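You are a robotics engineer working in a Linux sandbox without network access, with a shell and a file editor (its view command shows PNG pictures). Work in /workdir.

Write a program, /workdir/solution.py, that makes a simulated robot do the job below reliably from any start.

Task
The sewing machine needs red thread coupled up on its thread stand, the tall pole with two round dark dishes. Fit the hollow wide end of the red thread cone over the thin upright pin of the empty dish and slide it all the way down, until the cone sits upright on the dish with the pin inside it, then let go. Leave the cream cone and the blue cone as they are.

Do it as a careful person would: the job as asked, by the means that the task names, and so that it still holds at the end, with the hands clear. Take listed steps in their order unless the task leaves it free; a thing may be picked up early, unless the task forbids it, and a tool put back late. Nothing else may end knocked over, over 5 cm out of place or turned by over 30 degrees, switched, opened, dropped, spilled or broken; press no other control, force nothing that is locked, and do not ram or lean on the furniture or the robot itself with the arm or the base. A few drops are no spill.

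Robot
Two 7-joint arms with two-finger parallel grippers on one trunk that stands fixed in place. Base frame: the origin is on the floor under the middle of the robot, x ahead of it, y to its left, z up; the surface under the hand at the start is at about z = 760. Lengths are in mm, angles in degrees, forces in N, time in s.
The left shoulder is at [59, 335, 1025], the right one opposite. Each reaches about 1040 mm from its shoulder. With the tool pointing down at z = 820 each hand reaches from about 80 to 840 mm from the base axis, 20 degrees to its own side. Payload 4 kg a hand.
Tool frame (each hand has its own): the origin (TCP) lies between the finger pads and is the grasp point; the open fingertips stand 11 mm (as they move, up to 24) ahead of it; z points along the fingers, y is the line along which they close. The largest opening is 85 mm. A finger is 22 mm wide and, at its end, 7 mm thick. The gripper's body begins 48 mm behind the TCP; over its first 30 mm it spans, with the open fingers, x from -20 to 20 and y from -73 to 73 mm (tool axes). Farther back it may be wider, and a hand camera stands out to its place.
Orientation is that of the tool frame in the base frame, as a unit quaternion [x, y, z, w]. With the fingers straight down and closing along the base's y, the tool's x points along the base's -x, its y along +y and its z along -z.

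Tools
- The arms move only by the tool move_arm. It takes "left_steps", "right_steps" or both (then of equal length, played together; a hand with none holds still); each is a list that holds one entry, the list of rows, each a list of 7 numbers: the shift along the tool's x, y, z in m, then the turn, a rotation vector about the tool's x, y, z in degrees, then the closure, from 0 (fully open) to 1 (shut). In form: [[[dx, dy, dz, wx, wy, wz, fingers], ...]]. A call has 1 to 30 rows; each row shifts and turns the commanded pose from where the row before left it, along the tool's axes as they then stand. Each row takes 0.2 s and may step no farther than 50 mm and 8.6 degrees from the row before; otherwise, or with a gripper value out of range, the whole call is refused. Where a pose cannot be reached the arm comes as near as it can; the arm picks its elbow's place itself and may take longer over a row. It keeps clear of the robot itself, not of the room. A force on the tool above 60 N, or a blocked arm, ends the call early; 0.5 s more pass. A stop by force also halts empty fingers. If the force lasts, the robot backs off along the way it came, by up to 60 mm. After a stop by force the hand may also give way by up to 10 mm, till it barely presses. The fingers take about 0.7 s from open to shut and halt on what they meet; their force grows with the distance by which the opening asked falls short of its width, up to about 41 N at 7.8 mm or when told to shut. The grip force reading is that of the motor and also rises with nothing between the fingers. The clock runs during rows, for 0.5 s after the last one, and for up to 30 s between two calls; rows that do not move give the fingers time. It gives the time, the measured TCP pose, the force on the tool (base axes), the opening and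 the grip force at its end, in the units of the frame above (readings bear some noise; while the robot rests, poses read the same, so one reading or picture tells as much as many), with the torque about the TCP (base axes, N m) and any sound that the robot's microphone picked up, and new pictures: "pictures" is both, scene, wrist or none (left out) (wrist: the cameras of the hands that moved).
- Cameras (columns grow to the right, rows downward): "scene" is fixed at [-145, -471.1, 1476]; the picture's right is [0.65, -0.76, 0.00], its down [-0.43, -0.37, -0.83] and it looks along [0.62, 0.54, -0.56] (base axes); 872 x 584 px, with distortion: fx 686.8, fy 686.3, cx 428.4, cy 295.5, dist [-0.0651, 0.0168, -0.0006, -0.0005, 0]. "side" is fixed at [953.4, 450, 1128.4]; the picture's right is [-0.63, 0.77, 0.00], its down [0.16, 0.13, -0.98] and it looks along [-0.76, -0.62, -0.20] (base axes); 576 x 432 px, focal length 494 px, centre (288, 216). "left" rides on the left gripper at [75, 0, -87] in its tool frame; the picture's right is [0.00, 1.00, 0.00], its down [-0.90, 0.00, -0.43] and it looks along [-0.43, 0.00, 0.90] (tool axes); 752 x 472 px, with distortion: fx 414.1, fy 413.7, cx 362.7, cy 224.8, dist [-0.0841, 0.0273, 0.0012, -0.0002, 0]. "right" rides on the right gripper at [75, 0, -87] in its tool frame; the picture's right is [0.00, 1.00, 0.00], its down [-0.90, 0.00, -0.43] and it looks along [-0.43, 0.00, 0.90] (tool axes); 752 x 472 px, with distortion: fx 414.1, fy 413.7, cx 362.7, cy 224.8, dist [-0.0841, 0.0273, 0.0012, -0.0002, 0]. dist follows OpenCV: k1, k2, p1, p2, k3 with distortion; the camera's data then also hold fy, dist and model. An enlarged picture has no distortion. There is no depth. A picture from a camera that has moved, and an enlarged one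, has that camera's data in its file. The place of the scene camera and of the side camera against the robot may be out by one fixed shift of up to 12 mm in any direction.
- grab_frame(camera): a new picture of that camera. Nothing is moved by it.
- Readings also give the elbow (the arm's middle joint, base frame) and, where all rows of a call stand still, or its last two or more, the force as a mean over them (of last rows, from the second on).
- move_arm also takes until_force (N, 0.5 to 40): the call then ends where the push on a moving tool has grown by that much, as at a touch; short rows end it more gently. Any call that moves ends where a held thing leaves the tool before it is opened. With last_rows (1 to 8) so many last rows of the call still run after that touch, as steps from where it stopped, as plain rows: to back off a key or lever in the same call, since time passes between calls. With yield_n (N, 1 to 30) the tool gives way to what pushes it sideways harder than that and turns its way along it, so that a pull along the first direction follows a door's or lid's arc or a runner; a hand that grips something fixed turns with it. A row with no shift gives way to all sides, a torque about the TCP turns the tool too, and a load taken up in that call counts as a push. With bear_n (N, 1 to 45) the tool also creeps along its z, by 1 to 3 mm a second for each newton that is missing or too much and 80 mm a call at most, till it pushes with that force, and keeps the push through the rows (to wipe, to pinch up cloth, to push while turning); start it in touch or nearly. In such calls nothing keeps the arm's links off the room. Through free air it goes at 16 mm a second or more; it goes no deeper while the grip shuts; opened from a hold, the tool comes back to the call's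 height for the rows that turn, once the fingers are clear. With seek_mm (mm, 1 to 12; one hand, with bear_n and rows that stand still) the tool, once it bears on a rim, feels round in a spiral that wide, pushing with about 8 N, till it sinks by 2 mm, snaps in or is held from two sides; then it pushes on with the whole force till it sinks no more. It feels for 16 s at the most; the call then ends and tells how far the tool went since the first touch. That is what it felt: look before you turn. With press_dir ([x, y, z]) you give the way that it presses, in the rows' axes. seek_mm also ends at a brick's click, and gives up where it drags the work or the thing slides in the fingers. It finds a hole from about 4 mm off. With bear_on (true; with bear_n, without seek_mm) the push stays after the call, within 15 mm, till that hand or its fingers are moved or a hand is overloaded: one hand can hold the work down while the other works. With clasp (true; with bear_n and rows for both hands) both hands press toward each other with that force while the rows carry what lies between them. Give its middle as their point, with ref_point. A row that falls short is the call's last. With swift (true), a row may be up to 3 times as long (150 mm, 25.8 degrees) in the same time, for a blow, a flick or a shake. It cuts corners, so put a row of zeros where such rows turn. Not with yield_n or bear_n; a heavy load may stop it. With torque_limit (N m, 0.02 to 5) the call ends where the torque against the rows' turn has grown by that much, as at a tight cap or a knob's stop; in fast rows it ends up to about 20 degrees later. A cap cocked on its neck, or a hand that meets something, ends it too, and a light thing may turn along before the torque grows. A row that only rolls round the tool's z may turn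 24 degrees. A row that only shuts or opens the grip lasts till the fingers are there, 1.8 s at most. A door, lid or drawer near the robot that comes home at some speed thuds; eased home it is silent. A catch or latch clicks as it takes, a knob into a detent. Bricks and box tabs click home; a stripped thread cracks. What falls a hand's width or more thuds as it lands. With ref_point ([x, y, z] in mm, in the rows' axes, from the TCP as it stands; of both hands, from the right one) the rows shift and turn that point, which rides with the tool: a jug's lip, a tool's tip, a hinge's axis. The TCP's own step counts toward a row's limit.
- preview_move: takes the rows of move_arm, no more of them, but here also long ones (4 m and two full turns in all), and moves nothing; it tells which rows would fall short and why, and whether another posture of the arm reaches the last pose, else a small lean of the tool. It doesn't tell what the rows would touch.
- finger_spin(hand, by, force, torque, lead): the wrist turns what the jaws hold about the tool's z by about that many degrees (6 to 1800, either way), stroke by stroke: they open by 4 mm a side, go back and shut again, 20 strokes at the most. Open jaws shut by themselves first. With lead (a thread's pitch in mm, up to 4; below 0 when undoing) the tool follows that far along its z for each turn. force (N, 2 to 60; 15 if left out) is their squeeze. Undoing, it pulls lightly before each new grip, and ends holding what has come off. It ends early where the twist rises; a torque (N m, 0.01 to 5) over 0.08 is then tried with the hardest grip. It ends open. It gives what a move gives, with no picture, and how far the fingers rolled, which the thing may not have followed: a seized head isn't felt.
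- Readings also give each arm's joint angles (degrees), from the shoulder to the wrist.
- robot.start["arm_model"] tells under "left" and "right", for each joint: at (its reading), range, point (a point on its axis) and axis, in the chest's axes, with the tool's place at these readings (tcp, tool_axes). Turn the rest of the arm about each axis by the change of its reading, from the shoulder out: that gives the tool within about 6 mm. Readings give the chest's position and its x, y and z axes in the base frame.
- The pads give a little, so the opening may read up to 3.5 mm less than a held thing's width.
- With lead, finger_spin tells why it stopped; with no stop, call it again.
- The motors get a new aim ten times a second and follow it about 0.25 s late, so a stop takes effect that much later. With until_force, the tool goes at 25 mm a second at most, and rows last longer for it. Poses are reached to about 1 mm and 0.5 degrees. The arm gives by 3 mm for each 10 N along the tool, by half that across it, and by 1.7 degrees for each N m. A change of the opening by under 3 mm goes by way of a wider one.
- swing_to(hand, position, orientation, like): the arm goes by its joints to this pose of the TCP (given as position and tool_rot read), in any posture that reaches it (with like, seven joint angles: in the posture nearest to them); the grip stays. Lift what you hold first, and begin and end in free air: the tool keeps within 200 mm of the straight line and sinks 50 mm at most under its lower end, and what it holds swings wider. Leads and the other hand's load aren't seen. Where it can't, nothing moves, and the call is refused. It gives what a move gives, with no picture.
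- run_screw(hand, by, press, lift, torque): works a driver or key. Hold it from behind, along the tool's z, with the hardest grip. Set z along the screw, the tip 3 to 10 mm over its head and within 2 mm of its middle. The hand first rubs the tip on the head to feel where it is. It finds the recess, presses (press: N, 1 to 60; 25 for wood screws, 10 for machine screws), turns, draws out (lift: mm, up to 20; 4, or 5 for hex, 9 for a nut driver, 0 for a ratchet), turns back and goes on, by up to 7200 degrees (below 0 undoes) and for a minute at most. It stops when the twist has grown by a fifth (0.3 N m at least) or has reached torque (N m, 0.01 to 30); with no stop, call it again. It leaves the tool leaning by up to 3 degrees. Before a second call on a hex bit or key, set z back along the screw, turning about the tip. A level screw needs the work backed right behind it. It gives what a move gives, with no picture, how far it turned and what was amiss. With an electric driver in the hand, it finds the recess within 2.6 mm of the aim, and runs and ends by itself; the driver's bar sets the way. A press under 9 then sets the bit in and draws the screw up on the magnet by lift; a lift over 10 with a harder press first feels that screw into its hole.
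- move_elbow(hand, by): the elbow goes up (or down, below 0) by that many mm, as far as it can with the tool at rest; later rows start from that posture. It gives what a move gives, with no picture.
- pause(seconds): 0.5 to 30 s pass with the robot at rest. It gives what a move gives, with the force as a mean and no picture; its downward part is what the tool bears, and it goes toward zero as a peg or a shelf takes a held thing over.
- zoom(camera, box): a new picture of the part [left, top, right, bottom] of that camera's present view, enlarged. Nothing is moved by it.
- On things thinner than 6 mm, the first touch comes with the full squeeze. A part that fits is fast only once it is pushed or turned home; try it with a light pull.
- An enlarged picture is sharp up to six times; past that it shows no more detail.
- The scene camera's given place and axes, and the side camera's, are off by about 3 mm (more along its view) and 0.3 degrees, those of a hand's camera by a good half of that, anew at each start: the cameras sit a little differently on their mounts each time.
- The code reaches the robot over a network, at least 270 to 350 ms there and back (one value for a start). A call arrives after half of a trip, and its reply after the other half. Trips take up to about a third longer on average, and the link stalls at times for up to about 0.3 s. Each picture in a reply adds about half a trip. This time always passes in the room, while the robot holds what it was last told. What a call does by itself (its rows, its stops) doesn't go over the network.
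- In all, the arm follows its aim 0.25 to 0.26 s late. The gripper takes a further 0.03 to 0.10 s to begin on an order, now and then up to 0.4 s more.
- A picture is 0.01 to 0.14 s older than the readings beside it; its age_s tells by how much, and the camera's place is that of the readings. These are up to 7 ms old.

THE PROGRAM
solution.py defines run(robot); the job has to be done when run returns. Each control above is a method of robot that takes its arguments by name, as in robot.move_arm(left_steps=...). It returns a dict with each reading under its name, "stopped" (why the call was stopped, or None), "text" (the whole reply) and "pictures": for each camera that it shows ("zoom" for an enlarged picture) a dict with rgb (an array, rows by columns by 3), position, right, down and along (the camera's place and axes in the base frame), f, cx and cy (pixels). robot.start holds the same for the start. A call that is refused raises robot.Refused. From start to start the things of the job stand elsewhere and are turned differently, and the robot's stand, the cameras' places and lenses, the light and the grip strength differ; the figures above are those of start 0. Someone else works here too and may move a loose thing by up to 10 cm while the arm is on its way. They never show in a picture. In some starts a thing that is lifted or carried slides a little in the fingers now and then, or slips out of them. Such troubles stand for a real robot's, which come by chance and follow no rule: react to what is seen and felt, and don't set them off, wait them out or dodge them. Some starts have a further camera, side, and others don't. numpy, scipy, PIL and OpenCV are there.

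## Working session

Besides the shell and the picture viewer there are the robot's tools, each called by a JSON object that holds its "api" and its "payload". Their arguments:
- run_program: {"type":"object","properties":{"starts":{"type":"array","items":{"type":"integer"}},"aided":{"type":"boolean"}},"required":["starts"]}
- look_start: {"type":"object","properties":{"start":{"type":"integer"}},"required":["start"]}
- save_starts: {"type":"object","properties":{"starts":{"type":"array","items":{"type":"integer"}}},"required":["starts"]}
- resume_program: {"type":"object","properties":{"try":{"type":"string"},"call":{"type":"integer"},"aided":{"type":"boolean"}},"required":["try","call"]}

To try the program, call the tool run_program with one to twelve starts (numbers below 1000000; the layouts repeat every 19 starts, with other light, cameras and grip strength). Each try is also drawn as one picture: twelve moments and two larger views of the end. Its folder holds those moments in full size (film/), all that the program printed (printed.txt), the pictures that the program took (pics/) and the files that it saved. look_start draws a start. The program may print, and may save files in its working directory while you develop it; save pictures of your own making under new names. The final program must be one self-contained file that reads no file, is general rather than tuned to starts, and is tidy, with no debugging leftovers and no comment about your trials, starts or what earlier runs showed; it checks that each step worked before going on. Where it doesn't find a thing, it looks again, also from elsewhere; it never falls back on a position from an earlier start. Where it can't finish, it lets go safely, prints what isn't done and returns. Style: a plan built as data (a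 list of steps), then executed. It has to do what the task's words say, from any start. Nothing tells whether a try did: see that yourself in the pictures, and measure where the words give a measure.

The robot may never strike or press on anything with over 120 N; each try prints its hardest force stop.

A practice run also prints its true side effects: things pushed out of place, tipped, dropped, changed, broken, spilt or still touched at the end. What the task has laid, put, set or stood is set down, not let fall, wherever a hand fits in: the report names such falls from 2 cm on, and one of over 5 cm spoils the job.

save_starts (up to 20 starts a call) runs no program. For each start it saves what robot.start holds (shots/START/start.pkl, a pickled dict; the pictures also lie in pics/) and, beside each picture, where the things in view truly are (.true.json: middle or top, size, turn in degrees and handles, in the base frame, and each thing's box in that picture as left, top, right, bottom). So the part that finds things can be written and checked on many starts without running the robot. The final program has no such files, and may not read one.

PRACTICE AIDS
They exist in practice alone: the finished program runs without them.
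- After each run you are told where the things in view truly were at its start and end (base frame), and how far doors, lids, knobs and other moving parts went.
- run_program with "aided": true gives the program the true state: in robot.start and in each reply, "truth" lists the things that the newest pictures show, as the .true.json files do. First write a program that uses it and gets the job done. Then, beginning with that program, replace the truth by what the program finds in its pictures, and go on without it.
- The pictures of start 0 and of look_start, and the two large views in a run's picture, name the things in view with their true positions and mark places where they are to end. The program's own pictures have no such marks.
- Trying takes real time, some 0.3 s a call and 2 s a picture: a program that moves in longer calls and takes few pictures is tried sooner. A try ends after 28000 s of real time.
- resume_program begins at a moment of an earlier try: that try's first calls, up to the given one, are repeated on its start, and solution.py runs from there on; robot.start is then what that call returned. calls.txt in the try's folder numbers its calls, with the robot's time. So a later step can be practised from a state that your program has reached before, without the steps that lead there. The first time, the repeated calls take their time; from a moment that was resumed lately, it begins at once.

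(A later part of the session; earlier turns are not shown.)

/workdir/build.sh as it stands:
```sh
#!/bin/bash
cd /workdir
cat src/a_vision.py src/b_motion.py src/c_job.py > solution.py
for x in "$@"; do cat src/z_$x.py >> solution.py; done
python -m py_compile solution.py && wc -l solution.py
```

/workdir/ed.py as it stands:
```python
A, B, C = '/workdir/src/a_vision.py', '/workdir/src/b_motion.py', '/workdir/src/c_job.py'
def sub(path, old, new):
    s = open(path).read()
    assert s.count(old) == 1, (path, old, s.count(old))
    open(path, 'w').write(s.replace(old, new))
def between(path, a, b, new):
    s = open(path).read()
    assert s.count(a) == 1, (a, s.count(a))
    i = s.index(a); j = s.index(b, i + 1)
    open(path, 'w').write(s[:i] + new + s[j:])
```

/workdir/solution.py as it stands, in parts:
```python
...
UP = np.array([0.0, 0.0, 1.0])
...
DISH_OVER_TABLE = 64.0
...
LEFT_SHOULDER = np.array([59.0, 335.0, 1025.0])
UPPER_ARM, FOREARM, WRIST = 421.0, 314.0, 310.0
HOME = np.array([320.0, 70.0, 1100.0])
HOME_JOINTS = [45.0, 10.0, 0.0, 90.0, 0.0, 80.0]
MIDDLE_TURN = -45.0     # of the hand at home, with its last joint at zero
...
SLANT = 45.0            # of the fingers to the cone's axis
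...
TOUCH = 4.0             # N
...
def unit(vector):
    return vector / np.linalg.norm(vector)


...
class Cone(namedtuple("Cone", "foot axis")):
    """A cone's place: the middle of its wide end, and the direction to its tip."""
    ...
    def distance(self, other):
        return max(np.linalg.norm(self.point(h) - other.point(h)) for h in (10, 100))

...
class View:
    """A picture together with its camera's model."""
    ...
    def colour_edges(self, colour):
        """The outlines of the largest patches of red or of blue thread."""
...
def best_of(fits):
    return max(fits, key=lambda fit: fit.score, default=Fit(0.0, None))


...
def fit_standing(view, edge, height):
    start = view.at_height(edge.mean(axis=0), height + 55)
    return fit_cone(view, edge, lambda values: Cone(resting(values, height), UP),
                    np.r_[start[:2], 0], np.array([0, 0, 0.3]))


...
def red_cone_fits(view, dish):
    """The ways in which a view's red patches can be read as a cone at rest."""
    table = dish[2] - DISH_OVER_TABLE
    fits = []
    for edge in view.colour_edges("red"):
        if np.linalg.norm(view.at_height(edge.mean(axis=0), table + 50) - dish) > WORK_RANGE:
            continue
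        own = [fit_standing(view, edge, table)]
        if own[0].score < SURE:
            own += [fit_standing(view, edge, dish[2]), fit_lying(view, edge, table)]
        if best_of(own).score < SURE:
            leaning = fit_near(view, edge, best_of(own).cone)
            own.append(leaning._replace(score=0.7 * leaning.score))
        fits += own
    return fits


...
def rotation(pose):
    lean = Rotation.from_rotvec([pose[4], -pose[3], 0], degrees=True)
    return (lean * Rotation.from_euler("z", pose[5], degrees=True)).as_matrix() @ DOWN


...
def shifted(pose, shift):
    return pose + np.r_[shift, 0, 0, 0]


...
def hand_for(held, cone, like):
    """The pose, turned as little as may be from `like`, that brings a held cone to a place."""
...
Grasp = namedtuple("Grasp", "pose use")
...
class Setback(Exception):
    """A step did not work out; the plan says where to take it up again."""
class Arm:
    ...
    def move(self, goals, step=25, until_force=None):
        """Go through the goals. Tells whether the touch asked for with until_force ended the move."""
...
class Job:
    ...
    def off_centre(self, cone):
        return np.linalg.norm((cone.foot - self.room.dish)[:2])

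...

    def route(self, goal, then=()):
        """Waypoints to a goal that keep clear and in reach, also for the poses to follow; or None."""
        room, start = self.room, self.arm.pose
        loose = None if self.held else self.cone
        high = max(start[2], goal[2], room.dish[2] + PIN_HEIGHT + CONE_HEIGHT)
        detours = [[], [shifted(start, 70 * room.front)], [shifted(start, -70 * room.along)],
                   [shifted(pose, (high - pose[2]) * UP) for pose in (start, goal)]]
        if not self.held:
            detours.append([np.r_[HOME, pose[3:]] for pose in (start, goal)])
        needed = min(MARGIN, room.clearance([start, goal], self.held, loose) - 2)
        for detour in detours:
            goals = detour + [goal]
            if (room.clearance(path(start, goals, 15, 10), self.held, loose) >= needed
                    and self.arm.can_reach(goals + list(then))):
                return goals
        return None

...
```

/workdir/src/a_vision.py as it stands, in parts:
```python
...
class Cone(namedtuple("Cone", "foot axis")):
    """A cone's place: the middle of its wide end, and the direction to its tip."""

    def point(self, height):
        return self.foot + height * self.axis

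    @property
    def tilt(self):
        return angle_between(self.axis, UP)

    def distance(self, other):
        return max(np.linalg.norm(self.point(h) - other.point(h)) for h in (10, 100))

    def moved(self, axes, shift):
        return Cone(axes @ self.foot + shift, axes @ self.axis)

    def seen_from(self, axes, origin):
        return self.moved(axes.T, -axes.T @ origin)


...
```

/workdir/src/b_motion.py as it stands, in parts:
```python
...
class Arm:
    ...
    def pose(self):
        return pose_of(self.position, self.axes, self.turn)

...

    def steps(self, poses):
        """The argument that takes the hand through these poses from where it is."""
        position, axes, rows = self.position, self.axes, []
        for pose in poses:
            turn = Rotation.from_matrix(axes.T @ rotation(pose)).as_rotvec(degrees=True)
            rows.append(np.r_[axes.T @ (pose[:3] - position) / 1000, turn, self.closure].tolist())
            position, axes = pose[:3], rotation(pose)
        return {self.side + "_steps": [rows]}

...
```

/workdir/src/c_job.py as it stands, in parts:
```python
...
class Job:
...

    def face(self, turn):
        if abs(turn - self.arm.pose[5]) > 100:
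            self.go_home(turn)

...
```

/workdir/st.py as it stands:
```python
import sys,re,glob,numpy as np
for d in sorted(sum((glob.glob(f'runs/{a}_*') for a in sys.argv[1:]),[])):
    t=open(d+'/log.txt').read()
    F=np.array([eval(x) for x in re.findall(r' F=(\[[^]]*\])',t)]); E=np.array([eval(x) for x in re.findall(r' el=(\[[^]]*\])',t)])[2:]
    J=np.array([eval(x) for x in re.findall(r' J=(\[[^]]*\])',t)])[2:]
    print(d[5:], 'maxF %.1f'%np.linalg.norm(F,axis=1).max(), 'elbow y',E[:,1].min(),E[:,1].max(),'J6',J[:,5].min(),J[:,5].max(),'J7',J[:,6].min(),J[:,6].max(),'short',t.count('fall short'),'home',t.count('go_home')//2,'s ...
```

```bash
cd /workdir && grep -n " el=" runs/016_start17/log.txt | sed 's/stopped in row \([0-9]*\) (left hand): the force on.*/TOUCH/' | cut -c1-260 | head -70
```

```text
1:1 move_arm move<get_ready t=2.7 p=[408.0, 212.0, 1150.5] w=85.3 F=[-0.1, -0.1, -0.2] J=[-17, 11, -44, 78, 8, 94, 153] el=[132, 358, 1435]
2:2 move_arm move<get_ready t=4.8 p=[319.1, 66.6, 1101.6] w=85.3 F=[0.1, 0.2, -0.4] J=[5, 13, -51, 87, 10, 85, 124] el=[149, 333, 1435]
3:3 swing_to swing_home<get_ready t=18.8 p=[320.0, 70.0, 1100.0] w=85.3 F=[1.4, -0.6, -0.4] J=[43, 8, -2, 88, 0, 84, -135] el=[104, 296, 1441]
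5:5 move_arm move<travel<measure_stand t=23.8 p=[546.6, 289.5, 1047.0] w=85.3 F=[0.4, 0.6, 0.0] J=[-4, 22, 24, 98, -56, 76, -64] el=[220, 350, 1413]
8:8 move_arm move<travel<measure_stand t=26.3 p=[572.2, 232.5, 976.5] w=85.3 F=[-0.1, 0.6, 0.7] J=[1, 28, 20, 103, -64, 65, -59] el=[260, 338, 1392]
15:14 move_arm move<approach<reach t=34.5 p=[409.0, 37.7, 931.9] w=85.3 F=[1.0, -0.5, -0.3] J=[18, 26, 9, 117, -65, 56, -47] el=[241, 277, 1402]
16:15 move_elbow raise_elbow<approach<reach clock: 35.6 t=35.6 p=[408.7, 38.0, 931.9] w=85.3 F=[0.8, 0.3, -0.4] J=[18, 26, 9, 117, -65, 56, -47] el=[241, 277, 1402]
19:17 move_arm move<reach t=37.7 p=[406.4, 6.1, 901.2] w=85.3 F=[-0.2, -0.4, 0.6] J=[20, 31, 6, 118, -72, 51, -43] el=[260, 260, 1387]
22:19 move_arm move<reach t=39.7 p=[410.6, 39.3, 934.6] w=85.3 F=[-1.2, 0.6, 0.5] J=[18, 26, 9, 117, -65, 56, -47] el=[239, 282, 1404]
24:21 move_arm move<approach<reach t=41.6 p=[365.4, 75.9, 934.8] w=85.3 F=[0.0, -0.9, -0.4] J=[14, 22, 10, 125, -63, 57, -40] el=[212, 299, 1415]
25:22 move_elbow raise_elbow<approach<reach clock: 42.7 t=42.7 p=[364.7, 75.6, 934.5] w=85.3 F=[-1.0, -0.8, -0.1] J=[14, 22, 10, 125, -63, 57, -40] el=[212, 299, 1415]
28:24 move_arm move<reach t=45.2 p=[362.7, 43.5, 900.9] w=85.3 F=[-0.4, -0.2, 0.3] J=[17, 27, 6, 126, -72, 51, -35] el=[244, 281, 1403]
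31:26 move_arm move<reach t=47.4 p=[360.3, 16.0, 874.3] w=85.3 F=[1.0, -0.6, 0.0] J=[19, 31, 4, 127, -79, 47, -30] el=[270, 263, 1384]
34:28 move_arm move<reach t=51.5 p=[354.8, -28.6, 827.8] w=85.3 F=[0.6, 1.0, -0.4] J=[24, 39, 0, 126, -92, 42, -22] el=[304, 226, 1351]
37:30 move_arm set_fingers<grip t=54.0 p=[354.9, -28.3, 828.3] w=53.0 F=[0.5, -0.3, 0.9] J=[24, 39, 0, 126, -92, 42, -22] el=[300, 225, 1352]
39:31 move_arm move<_place t=55.5 p=[355.3, -30.1, 847.6] w=53.0 F=[1.0, -0.8, -1.3] J=[24, 36, 0, 125, -88, 42, -27] el=[288, 233, 1365]
42:34 move_arm move<_place t=63.0 p=[576.9, -70.2, 847.4] w=53.0 F=[-0.2, 0.2, -1.6] J=[57, 47, 5, 94, -107, -34, -118] el=[231, 75, 1313]
46:36 move_arm move<set_down<make_safe t=65.8 p=[577.5, -70.8, 828.5] w=53.0 F=[-0.8, -0.1, 0.4] J=[58, 49, 7, 94, -104, -32, -122] el=[234, 62, 1301] TOUCH
47:37 move_arm set_fingers<let_go<make_safe t=67.4 p=[576.4, -70.7, 828.7] w=85.2 F=[-0.4, 0.1, 0.7] J=[58, 49, 7, 94, -104, -32, -122] el=[234, 62, 1301]
48:38 move_arm move<let_go<make_safe t=69.9 p=[469.8, -73.5, 935.2] w=85.2 F=[-1.1, 0.3, 0.5] J=[65, 33, 0, 102, -115, -46, -115] el=[162, 123, 1377]
54:43 move_arm move<approach<reach t=75.7 p=[552.4, -70.9, 984.7] w=85.2 F=[-1.2, -0.2, 0.9] J=[30, 46, -31, 55, -150, -79, -58] el=[323, 185, 1319]
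55:44 move_elbow raise_elbow<approach<reach clock: 77.1 t=77.1 p=[552.1, -71.0, 984.7] w=85.2 F=[-0.2, 0.2, -0.4] J=[32, 45, -24, 55, -155, -77, -56] el=[313, 177, 1325]
58:46 move_arm move<reach t=80.8 p=[560.3, -70.3, 944.6] w=85.2 F=[-1.1, 1.0, -0.6] J=[31, 47, -24, 59, -154, -72, -57] el=[327, 176, 1314]
61:48 move_arm move<reach t=84.2 p=[568.0, -72.4, 905.0] w=85.2 F=[0.5, -0.7, 0.0] J=[31, 50, -24, 60, -152, -68, -58] el=[335, 167, 1298]
64:50 move_arm move<reach t=89.1 p=[579.3, -71.9, 842.0] w=85.2 F=[-0.1, 0.3, -0.1] J=[32, 54, -21, 63, -152, -61, -58] el=[354, 155, 1271]
67:52 move_arm set_fingers<grip t=92.1 p=[579.4, -71.7, 842.5] w=50.1 F=[-0.3, 1.4, 2.8] J=[31, 54, -21, 63, -152, -60, -58] el=[354, 158, 1273]
68:53 move_arm move<shift_cone<put_right t=93.4 p=[579.1, -71.5, 854.9] w=50.1 F=[0.1, 0.2, -1.0] J=[31, 53, -22, 62, -152, -62, -58] el=[349, 156, 1276]
70:55 move_arm move<shift_cone<put_right t=103.5 p=[448.5, 111.6, 852.3] w=50.1 F=[-0.4, 1.0, -0.8] J=[-11, 41, -53, 109, -142, -42, 14] el=[323, 388, 1350]
71:56 move_arm move<set_down<put_right t=105.1 p=[448.6, 110.8, 842.5] w=50.1 F=[1.1, 0.5, -1.2] J=[-10, 41, -52, 109, -141, -40, 14] el=[328, 386, 1346] TOUCH
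72:57 move_arm set_fingers<let_go<put_right t=106.8 p=[448.7, 112.0, 842.6] w=85.0 F=[-0.2, 0.2, -0.3] J=[-10, 41, -52, 109, -141, -40, 14] el=[328, 386, 1346]
73:58 move_arm move<let_go<put_right t=109.3 p=[440.8, 137.6, 988.9] w=85.0 F=[0.1, -0.6, -0.5] J=[-25, 30, -68, 99, -156, -62, 26] el=[241, 427, 1391]
79:63 move_arm move<approach<reach t=117.0 p=[421.7, 207.9, 934.9] w=85.0 F=[0.1, 0.7, -0.6] J=[-67, 58, -88, 125, -147, -31, 44] el=[185, 657, 1258]
80:64 move_elbow raise_elbow<approach<reach clock: 119.1 t=119.1 p=[421.9, 212.4, 934.6] w=85.0 F=[-0.5, -0.5, 0.4] J=[-66, 48, -77, 125, -174, -27, 71] el=[173, 614, 1313]
83:66 move_arm move<reach t=121.7 p=[428.4, 182.6, 900.3] w=85.0 F=[0.0, 0.4, -0.3] J=[-58, 51, -72, 127, -167, -18, 64] el=[219, 608, 1296]
86:68 move_arm move<reach t=124.0 p=[436.5, 153.5, 874.5] w=85.0 F=[-0.2, -0.3, 0.5] J=[-50, 54, -68, 128, -153, -12, 50] el=[270, 596, 1274]
89:70 move_arm move<reach t=128.1 p=[448.8, 112.4, 827.2] w=85.0 F=[-0.1, -0.8, -0.3] J=[-36, 56, -56, 128, -150, 0, 47] el=[333, 545, 1262]
92:72 move_arm set_fingers<grip t=130.5 p=[448.5, 112.5, 827.3] w=53.5 F=[0.0, 0.3, 0.2] J=[-36, 56, -56, 128, -150, 0, 47] el=[334, 541, 1267]
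93:73 move_arm move<carry<_place t=131.9 p=[448.2, 112.4, 848.7] w=53.5 F=[0.2, -0.9, -0.9] J=[-38, 54, -60, 127, -151, -3, 45] el=[320, 547, 1279]
97:76 move_arm move<carry<_place t=134.3 p=[507.2, 110.6, 849.0] w=53.5 F=[-0.2, 0.1, -1.0] J=[-36, 57, -60, 118, -150, -9, 43] el=[334, 547, 1264]
100:78 move_arm move<hover t=137.3 p=[542.0, 111.6, 981.7] w=53.5 F=[-0.2, 0.0, -1.1] J=[-42, 47, -76, 108, -152, -26, 30] el=[277, 542, 1320]
103:80 move_arm move<hover t=140.0 p=[626.8, 111.7, 979.5] w=53.5 F=[0.2, -0.4, -1.7] J=[-35, 55, -73, 91, -152, -36, 36] el=[330, 532, 1271]
106:82 move_arm move<lower t=145.6 p=[631.4, 112.3, 892.3] w=53.5 F=[0.4, 0.5, -0.6] J=[-32, 60, -66, 96, -145, -26, 35] el=[362, 533, 1239] TOUCH
109:84 move_arm set_fingers<let_go t=147.8 p=[630.5, 112.5, 892.0] w=85.0 F=[0.7, 0.2, 0.3] J=[-32, 60, -66, 96, -145, -26, 35] el=[363, 533, 1238]
110:85 move_arm move<let_go t=150.3 p=[588.3, 205.4, 999.7] w=85.0 F=[-0.4, 0.9, 0.1] J=[-51, 54, -82, 97, -152, -42, 42] el=[263, 602, 1277]
112:87 move_arm move<travel<check_seat t=151.6 p=[586.1, 209.9, 999.3] w=85.0 F=[-0.2, -0.9, -0.4] J=[-52, 56, -83, 97, -153, -42, 42] el=[260, 610, 1270]
```

```bash
cd /workdir && python - <<'E'
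import re,glob
for d in sorted(glob.glob('runs/01[1-6]_*')):
    try: L=[l for l in open(d+'/log.txt') if ' el=' in l]
    except: continue
    Js=[eval(re.search(r' J=(\[[^]]*\])',l).group(1)) for l in L]
    for i,l in enumerate(L):
        if 'swing_to' in l and i and Js[i-1][5]<10: print(d, L[i-1][:200], l[:200])
    if min(j[5] for j in Js)<0: print(d,'flip',min(j[5] for j in Js))
E
python st.py 011 014 016
```

```text
runs/013_start16 121 move_arm move<face<approach<reach t=216.7 p=[321.3, 70.1, 1100.6] w=85.4 F=[-0.3, 0.6, -0.4] J=[-7, 41, -103, 87, -139, -101, 172] el=[327, 377, 1347]
 122 swing_to turn_at_home<face<approach<reach t=233.4 p=[320.4, 70.3, 1100.1] w=85.4 F=[0.6, 0.3, 0.0] J=[42, 7, -3, 89, 0, 84, -138] el=[103, 298, 1444]

runs/013_start16 flip -118
runs/013_start27 flip -15
runs/013_start28 flip -19
runs/016_start17 flip -79
runs/016_start31 flip -15
runs/016_start32 flip -46
011_start15 maxF 2.8 elbow y 140 344 J6 39 84 J7 -135 -25 short 0 home 0 shift 0 blocked 0
011_start16 maxF 1.7 elbow y 178 337 J6 40 84 J7 -134 -28 short 0 home 0 shift 0 blocked 0
011_start17 maxF 1.9 elbow y 206 347 J6 41 84 J7 -135 -31 short 0 home 0 shift 0 blocked 0
011_start18 maxF 2.1 elbow y 187 346 J6 37 84 J7 -135 -18 short 0 home 0 shift 0 blocked 0
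011_start20 maxF 2.9 elbow y 181 347 J6 42 84 J7 -135 -24 short 0 home 0 shift 0 blocked 0
011_start22 maxF 3.5 elbow y 127 344 J6 37 84 J7 -135 -24 short 0 home 0 shift 0 blocked 0
011_start23 maxF 3.4 elbow y 187 342 J6 40 84 J7 -136 -21 short 0 home 0 shift 0 blocked 0
011_start24 maxF 2.1 elbow y 209 346 J6 41 84 J7 -135 -28 short 0 home 0 shift 0 blocked 0
011_start25 maxF 3.6 elbow y 150 348 J6 38 84 J7 -134 -33 short 0 home 0 shift 0 blocked 0
011_start27 maxF 2.0 elbow y 175 338 J6 40 84 J7 -135 -30 short 0 home 0 shift 0 blocked 0
014_start16 maxF 2.1 elbow y -23 389 J6 27 85 J7 -152 6 short 0 home 1 shift 1 blocked 0
014_start25 maxF 2.5 elbow y 152 351 J6 39 84 J7 -135 -20 short 0 home 0 shift 0 blocked 0
014_start30 maxF 4.1 elbow y 132 343 J6 39 84 J7 -136 -17 short 0 home 0 shift 0 blocked 0
014_start31 maxF 2.4 elbow y -6 399 J6 26 88 J7 -154 114 short 0 home 3 shift 1 blocked 0
014_start32 maxF 2.3 elbow y 2 408 J6 15 88 J7 -155 -3 short 0 home 1 shift 1 blocked 0
014_start33 maxF 3.1 elbow y 192 342 J6 44 84 J7 -135 -20 short 0 home 0 shift 0 blocked 0
014_start34 maxF 3.5 elbow y -13 434 J6 18 88 J7 -161 68 short 0 home 3 shift 3 blocked 0
014_start35 maxF 4.7 elbow y -25 398 J6 33 90 J7 -147 -18 short 0 home 0 shift 1 blocked 0
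016_start1 maxF 2.1 elbow y 52 345 J6 36 84 J7 -135 -12 short 0 home 0 shift 0 blocked 0
016_start16 maxF 3.4 elbow y -3 336 J6 7 84 J7 -134 -29 short 0 home 0 shift 0 blocked 0
016_start17 maxF 3.1 elbow y 62 657 J6 -79 84 J7 -135 71 short 1 home 0 shift 1 blocked 0
016_start24 maxF 2.6 elbow y 37 356 J6 35 84 J7 -135 -20 short 16 home 0 shift 2 blocked 0
016_start27 maxF 2.2 elbow y 44 341 J6 31 84 J7 -135 -16 short 0 home 0 shift 2 blocked 0
016_start31 maxF 3.2 elbow y -15 346 J6 -15 89 J7 -135 -34 short 0 home 0 shift 0 blocked 0
016_start32 maxF 7.3 elbow y -18 335 J6 -46 84 J7 -135 -19 short 0 home 0 shift 0 blocked 0
016_start5 maxF 1.9 elbow y 206 354 J6 41 84 J7 -135 -5 short 0 home 0 shift 0 blocked 0
```

```bash
cd /workdir && python - <<'E'
from ed import *
sub(B,'''    def steps(self, poses):''','''    @property
    def bent_back(self):
        """Whether the wrist has bent over backwards, which drives the elbow out to the side."""
        return self.reply[self.side + "_joint angles"][5] < 0

    def steps(self, poses):''')
sub(C,'''    def face(self, turn):
        if abs(turn - self.arm.pose[5]) > 100:
''','''    def face(self, turn):
        if abs(turn - self.arm.pose[5]) > 100 or self.arm.bent_back:
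''')
E
./build.sh; awk 'length>100{print FILENAME": "FNR": "length": "$0}' src/a_vision.py src/b_motion.py src/c_job.py; grep -n "joint" src/z_dev.py; python - <<'E'
import re,ast
s=open('/workdir/solution.py').read()
t=ast.parse(s)
names=set()
for n in ast.walk(t):
    if isinstance(n,(ast.FunctionDef,ast.ClassDef)): names.add(n.name)
for n in t.body:
    if isinstance(n,ast.Assign):
        for x in ast.walk(n.targets[0]):
            if isinstance(x,ast.Name): names.add(x.id)
for n in sorted(names):
    if len(re.findall(r'\b'+n+r'\b',s))<2: print('unused',n)
E
python -m pyflakes solution.py 2>&1 | head
```

```text
982 solution.py
src/a_vision.py: 252: 102:     """The middle of the dish's face, fitted to its rim in these views; None if they don't show it."""
src/a_vision.py: 283: 102:     outline = np.transpose([np.interp(np.linspace(0, length[-1], 100), length, c) for c in corners.T])
src/a_vision.py: 348: 102:     return [fit_standing(view, edge, dish[2] - DISH_OVER_TABLE) for edge in view.colour_edges("blue")]
src/a_vision.py: 356: 104:             support = sum(best_of(other for other in others if other.cone.distance(fit.cone) < 30).score
src/b_motion.py: 49: 102:     """The hand on a cone from one side, pointing `slant` degrees to its foot, camera on that side."""
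src/b_motion.py: 72: 104:         yield Cone(cone.foot + 40 * share * along + rise * UP, np.sin(tilt) * along + np.cos(tilt) * UP)
src/b_motion.py: 98: 111:     ways += product((0, 25, -25), (0, 11, -11), (55, 35, 80), (0, 30, -30), (1, -1) if askew < 60 else (-1, 1))
src/b_motion.py: 104: 113:         yield Grasp(shifted(pose, 6 * UP + aside * rotation(pose)[:, 1]), "raise" if slant == SLANT else "shift")
src/b_motion.py: 113: 103:     + [[0, 0, -75, 27], [85, 0, -105, 26], [-42, 0, -105, 22], [68, 22, -155, 28], [68, -22, -155, 28]]
src/b_motion.py: 126: 104:     elbow = LEFT_SHOULDER + along * out + np.sqrt(UPPER_ARM ** 2 - along ** 2) * unit(UP - out[2] * out)
src/b_motion.py: 229: 102:         """Go through the goals. Tells whether the touch asked for with until_force ended the move."""
src/b_motion.py: 249: 102:             hand=self.side, position=HOME.tolist(), like=HOME_JOINTS + [float(MIDDLE_TURN - pose[5])],
src/c_job.py: 13: 107:         self.cameras = ["left", "right", "scene"] + (["side"] if "side" in robot.start["pictures"] else [])
src/c_job.py: 24: 101:         return [View(self.robot.grab_frame(camera=camera)["pictures"][camera]) for camera in cameras]
src/c_job.py: 65: 104:         return cone.tilt < 5 and self.off_centre(cone) < 8 and abs(cone.foot[2] - self.room.dish[2]) < 7
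src/c_job.py: 70: 102:         """Waypoints to a goal that keep clear and in reach, also for the poses to follow; or None."""
src/c_job.py: 117: 102:         """Pick the best grasp on the cone that is clear and in reach, and go to stand off from it."""
src/c_job.py: 148: 105:             self.arm.move([hand_for(self.held, Cone(foot, UP), self.arm.pose) for foot in feet], step=15)
src/c_job.py: 173: 102:             self.arm.move([hand_for(self.held, place, self.arm.pose)], step=10, until_force=2 * TOUCH)
src/c_job.py: 262: 101:         """A cone that has fallen or is hemmed in is first stood up or moved, and then taken anew."""
src/c_job.py: 289: 105:         """Raise the cone beside the dish and bring its opening over the pin, or centre it on the pin."""
src/c_job.py: 305: 103:         touched = self.arm.move([hand_for(self.held, below, self.arm.pose)], step=5, until_force=TOUCH)
src/c_job.py: 308: 102:             raise Setback(f"the cone stopped {cone.foot[2] - self.room.dish[2]:.0f} mm over the dish")
19:                o += [f"t={res['clock']} p={res['left_position']} w={res['left_gripper_width']} F={res['left_force']} J={[round(j) for j in res['left_joint angles']]} el={[round(j) for j in res['left_elbow']]}"]
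unused run
python3.13: No module named pyflakes
```

```bash
cd /workdir && cp solution.py /tmp/before.py && python - <<'E'
from ed import *
sub(A,'''"""The middle of the dish's face, fitted to its rim in these views; None if they don't show it."""''','''"""The middle of the dish's face, fitted to its rim in these views, or None."""''')
sub(A,'''    outline = np.transpose([np.interp(np.linspace(0, length[-1], 100), length, c) for c in corners.T])
''','''    stations = np.linspace(0, length[-1], 100)
    outline = np.transpose([np.interp(stations, length, column) for column in corners.T])
''')
sub(A,'''    return [fit_standing(view, edge, dish[2] - DISH_OVER_TABLE) for edge in view.colour_edges("blue")]
''','''    table = dish[2] - DISH_OVER_TABLE
    return [fit_standing(view, edge, table) for edge in view.colour_edges("blue")]
''')
sub(A,'''            support = sum(best_of(other for other in others if other.cone.distance(fit.cone) < 30).score
                          for others in fits_by_view)
''','''            alike = [[other for other in others if other.cone.distance(fit.cone) < 30]
                     for others in fits_by_view]
            support = sum(best_of(others).score for others in alike)
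''')
sub(B,'''"""The hand on a cone from one side, pointing `slant` degrees to its foot, camera on that side."""''','''"""The hand on a cone from one side, with fingers (by `slant`) and camera toward its foot."""''')
sub(B,'''        yield Cone(cone.foot + 40 * share * along + rise * UP, np.sin(tilt) * along + np.cos(tilt) * UP)
''','''        yield Cone(cone.foot + 40 * share * along + rise * UP,
                   np.sin(tilt) * along + np.cos(tilt) * UP)
''')
sub(B,'''    ways += product((0, 25, -25), (0, 11, -11), (55, 35, 80), (0, 30, -30), (1, -1) if askew < 60 else (-1, 1))
''','''    ends = (1, -1) if askew < 60 else (-1, 1)
    ways += product((0, 25, -25), (0, 11, -11), (55, 35, 80), (0, 30, -30), ends)
''')
sub(B,'''        yield Grasp(shifted(pose, 6 * UP + aside * rotation(pose)[:, 1]), "raise" if slant == SLANT else "shift")
''','''        pose = shifted(pose, 6 * UP + aside * rotation(pose)[:, 1])
        yield Grasp(pose, "raise" if slant == SLANT else "shift")
''')
sub(B,'''    + [[0, 0, -75, 27], [85, 0, -105, 26], [-42, 0, -105, 22], [68, 22, -155, 28], [68, -22, -155, 28]]
''','''    + [[0, 0, -75, 27], [85, 0, -105, 26], [-42, 0, -105, 22]]
    + [[68, 22, -155, 28], [68, -22, -155, 28]]
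''')
sub(B,'''    elbow = LEFT_SHOULDER + along * out + np.sqrt(UPPER_ARM ** 2 - along ** 2) * unit(UP - out[2] * out)
''','''    aside = np.sqrt(UPPER_ARM ** 2 - along ** 2)
    elbow = LEFT_SHOULDER + along * out + aside * unit(UP - out[2] * out)
''')
sub(B,'''"""Go through the goals. Tells whether the touch asked for with until_force ended the move."""''','''"""Go through the goals. Tells whether a touch (see until_force) ended the move."""''')
sub(B,'''            hand=self.side, position=HOME.tolist(), like=HOME_JOINTS + [float(MIDDLE_TURN - pose[5])],
            orientation=Rotation.from_matrix(rotation(pose)).as_quat().tolist())
''','''            hand=self.side, position=HOME.tolist(),
            orientation=Rotation.from_matrix(rotation(pose)).as_quat().tolist(),
            like=HOME_JOINTS + [float(MIDDLE_TURN - pose[5])])
''')
sub(C,'''        self.cameras = ["left", "right", "scene"] + (["side"] if "side" in robot.start["pictures"] else [])
''','''        self.cameras = [camera for camera in ("left", "right", "scene", "side")
                        if camera in robot.start["pictures"]]
''')
sub(C,'''        return [View(self.robot.grab_frame(camera=camera)["pictures"][camera]) for camera in cameras]
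''','''        return [View(self.robot.grab_frame(camera=name)["pictures"][name]) for name in cameras]
''')
sub(C,'''        return cone.tilt < 5 and self.off_centre(cone) < 8 and abs(cone.foot[2] - self.room.dish[2]) < 7
''','''        over_dish = cone.foot[2] - self.room.dish[2]
        return cone.tilt < 5 and self.off_centre(cone) < 8 and abs(over_dish) < 7
''')
sub(C,'''"""Waypoints to a goal that keep clear and in reach, also for the poses to follow; or None."""''','''"""Waypoints to a goal that are clear and in reach, as are the poses after it; or None."""''')
sub(C,'''"""Pick the best grasp on the cone that is clear and in reach, and go to stand off from it."""''','''"""Pick the best grasp that is clear and in reach, and go to stand off from it."""''')
sub(C,'''            self.arm.move([hand_for(self.held, Cone(foot, UP), self.arm.pose) for foot in feet], step=15)
''','''            self.arm.move([self.placing(Cone(foot, UP)) for foot in feet], step=15)
''')
sub(C,'''            self.arm.move([hand_for(self.held, place, self.arm.pose)], step=10, until_force=2 * TOUCH)
''','''            self.arm.move([self.placing(place)], step=10, until_force=2 * TOUCH)
''')
sub(C,'''        touched = self.arm.move([hand_for(self.held, below, self.arm.pose)], step=5, until_force=TOUCH)
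''','''        touched = self.arm.move([self.placing(below)], step=5, until_force=TOUCH)
''')
sub(C,'''    def route(self, goal, then=()):
''','''    def placing(self, cone):
        """The pose, turned least from the present one, that brings the held cone to a place."""
        return hand_for(self.held, cone, self.arm.pose)

    def route(self, goal, then=()):
''')
sub(C,'''"""A cone that has fallen or is hemmed in is first stood up or moved, and then taken anew."""''','''"""A cone that has fallen or is hemmed in is first stood up or moved, then taken anew."""''')
sub(C,'''"""Raise the cone beside the dish and bring its opening over the pin, or centre it on the pin."""''','''"""Raise the cone beside the dish, unless it is on the pin, and line it up with the pin."""''')
sub(C,'''            raise Setback(f"the cone stopped {cone.foot[2] - self.room.dish[2]:.0f} mm over the dish")
''','''            over_dish = cone.foot[2] - self.room.dish[2]
            raise Setback(f"the cone stopped {over_dish:.0f} mm over the dish")
''')
E
./build.sh; awk 'length>100{print FILENAME": "FNR": "length": "$0}' solution.py; python -c "import solution"; diff /tmp/before.py solution.py | head -120
```

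```text
998 solution.py
252c252
<     """The middle of the dish's face, fitted to its rim in these views; None if they don't show it."""
---
>     """The middle of the dish's face, fitted to its rim in these views, or None."""
283c283,284
<     outline = np.transpose([np.interp(np.linspace(0, length[-1], 100), length, c) for c in corners.T])
---
>     stations = np.linspace(0, length[-1], 100)
>     outline = np.transpose([np.interp(stations, length, column) for column in corners.T])
348c349,350
<     return [fit_standing(view, edge, dish[2] - DISH_OVER_TABLE) for edge in view.colour_edges("blue")]
---
>     table = dish[2] - DISH_OVER_TABLE
>     return [fit_standing(view, edge, table) for edge in view.colour_edges("blue")]
356,357c358,360
<             support = sum(best_of(other for other in others if other.cone.distance(fit.cone) < 30).score
<                           for others in fits_by_view)
---
>             alike = [[other for other in others if other.cone.distance(fit.cone) < 30]
>                      for others in fits_by_view]
>             support = sum(best_of(others).score for others in alike)
409c412
<     """The hand on a cone from one side, pointing `slant` degrees to its foot, camera on that side."""
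---
>     """The hand on a cone from one side, with fingers (by `slant`) and camera toward its foot."""
432c435,436
<         yield Cone(cone.foot + 40 * share * along + rise * UP, np.sin(tilt) * along + np.cos(tilt) * UP)
---
>         yield Cone(cone.foot + 40 * share * along + rise * UP,
>                    np.sin(tilt) * along + np.cos(tilt) * UP)
458c462,463
<     ways += product((0, 25, -25), (0, 11, -11), (55, 35, 80), (0, 30, -30), (1, -1) if askew < 60 else (-1, 1))
---
>     ends = (1, -1) if askew < 60 else (-1, 1)
>     ways += product((0, 25, -25), (0, 11, -11), (55, 35, 80), (0, 30, -30), ends)
464c469,470
<         yield Grasp(shifted(pose, 6 * UP + aside * rotation(pose)[:, 1]), "raise" if slant == SLANT else "shift")
---
>         pose = shifted(pose, 6 * UP + aside * rotation(pose)[:, 1])
>         yield Grasp(pose, "raise" if slant == SLANT else "shift")
473c479,480
<     + [[0, 0, -75, 27], [85, 0, -105, 26], [-42, 0, -105, 22], [68, 22, -155, 28], [68, -22, -155, 28]]
---
>     + [[0, 0, -75, 27], [85, 0, -105, 26], [-42, 0, -105, 22]]
>     + [[68, 22, -155, 28], [68, -22, -155, 28]]
486c493,494
<     elbow = LEFT_SHOULDER + along * out + np.sqrt(UPPER_ARM ** 2 - along ** 2) * unit(UP - out[2] * out)
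---
>     aside = np.sqrt(UPPER_ARM ** 2 - along ** 2)
>     elbow = LEFT_SHOULDER + along * out + aside * unit(UP - out[2] * out)
589c597
<         """Go through the goals. Tells whether the touch asked for with until_force ended the move."""
---
>         """Go through the goals. Tells whether a touch (see until_force) ended the move."""
609,610c617,619
<             hand=self.side, position=HOME.tolist(), like=HOME_JOINTS + [float(MIDDLE_TURN - pose[5])],
<             orientation=Rotation.from_matrix(rotation(pose)).as_quat().tolist())
---
>             hand=self.side, position=HOME.tolist(),
>             orientation=Rotation.from_matrix(rotation(pose)).as_quat().tolist(),
>             like=HOME_JOINTS + [float(MIDDLE_TURN - pose[5])])
634c643,644
<         self.cameras = ["left", "right", "scene"] + (["side"] if "side" in robot.start["pictures"] else [])
---
>         self.cameras = [camera for camera in ("left", "right", "scene", "side")
>                         if camera in robot.start["pictures"]]
645c655
<         return [View(self.robot.grab_frame(camera=camera)["pictures"][camera]) for camera in cameras]
---
>         return [View(self.robot.grab_frame(camera=name)["pictures"][name]) for name in cameras]
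686c696,697
<         return cone.tilt < 5 and self.off_centre(cone) < 8 and abs(cone.foot[2] - self.room.dish[2]) < 7
---
>         over_dish = cone.foot[2] - self.room.dish[2]
>         return cone.tilt < 5 and self.off_centre(cone) < 8 and abs(over_dish) < 7
689a701,704
>     def placing(self, cone):
>         """The pose, turned least from the present one, that brings the held cone to a place."""
>         return hand_for(self.held, cone, self.arm.pose)
> 
691c706
<         """Waypoints to a goal that keep clear and in reach, also for the poses to follow; or None."""
---
>         """Waypoints to a goal that are clear and in reach, as are the poses after it; or None."""
738c753
<         """Pick the best grasp on the cone that is clear and in reach, and go to stand off from it."""
---
>         """Pick the best grasp that is clear and in reach, and go to stand off from it."""
769c784
<             self.arm.move([hand_for(self.held, Cone(foot, UP), self.arm.pose) for foot in feet], step=15)
---
>             self.arm.move([self.placing(Cone(foot, UP)) for foot in feet], step=15)
794c809
<             self.arm.move([hand_for(self.held, place, self.arm.pose)], step=10, until_force=2 * TOUCH)
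---
>             self.arm.move([self.placing(place)], step=10, until_force=2 * TOUCH)
883c898
<         """A cone that has fallen or is hemmed in is first stood up or moved, and then taken anew."""
---
>         """A cone that has fallen or is hemmed in is first stood up or moved, then taken anew."""
910c925
<         """Raise the cone beside the dish and bring its opening over the pin, or centre it on the pin."""
---
>         """Raise the cone beside the dish, unless it is on the pin, and line it up with the pin."""
926c941
<         touched = self.arm.move([hand_for(self.held, below, self.arm.pose)], step=5, until_force=TOUCH)
---
>         touched = self.arm.move([self.placing(below)], step=5, until_force=TOUCH)
929c944,945
<             raise Setback(f"the cone stopped {cone.foot[2] - self.room.dish[2]:.0f} mm over the dish")
---
>             over_dish = cone.foot[2] - self.room.dish[2]
>             raise Setback(f"the cone stopped {over_dish:.0f} mm over the dish")
```

```bash
cd /workdir && ./build.sh && python -c "import solution; print(len(solution.PLAN))" && grep -c "z_dev\|_place\|_drop\|log.txt" solution.py; md5sum solution.py
```

```text
998 solution.py
12
0
5daa59a0019d21bd7a779726b3f0d660  solution.py
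```

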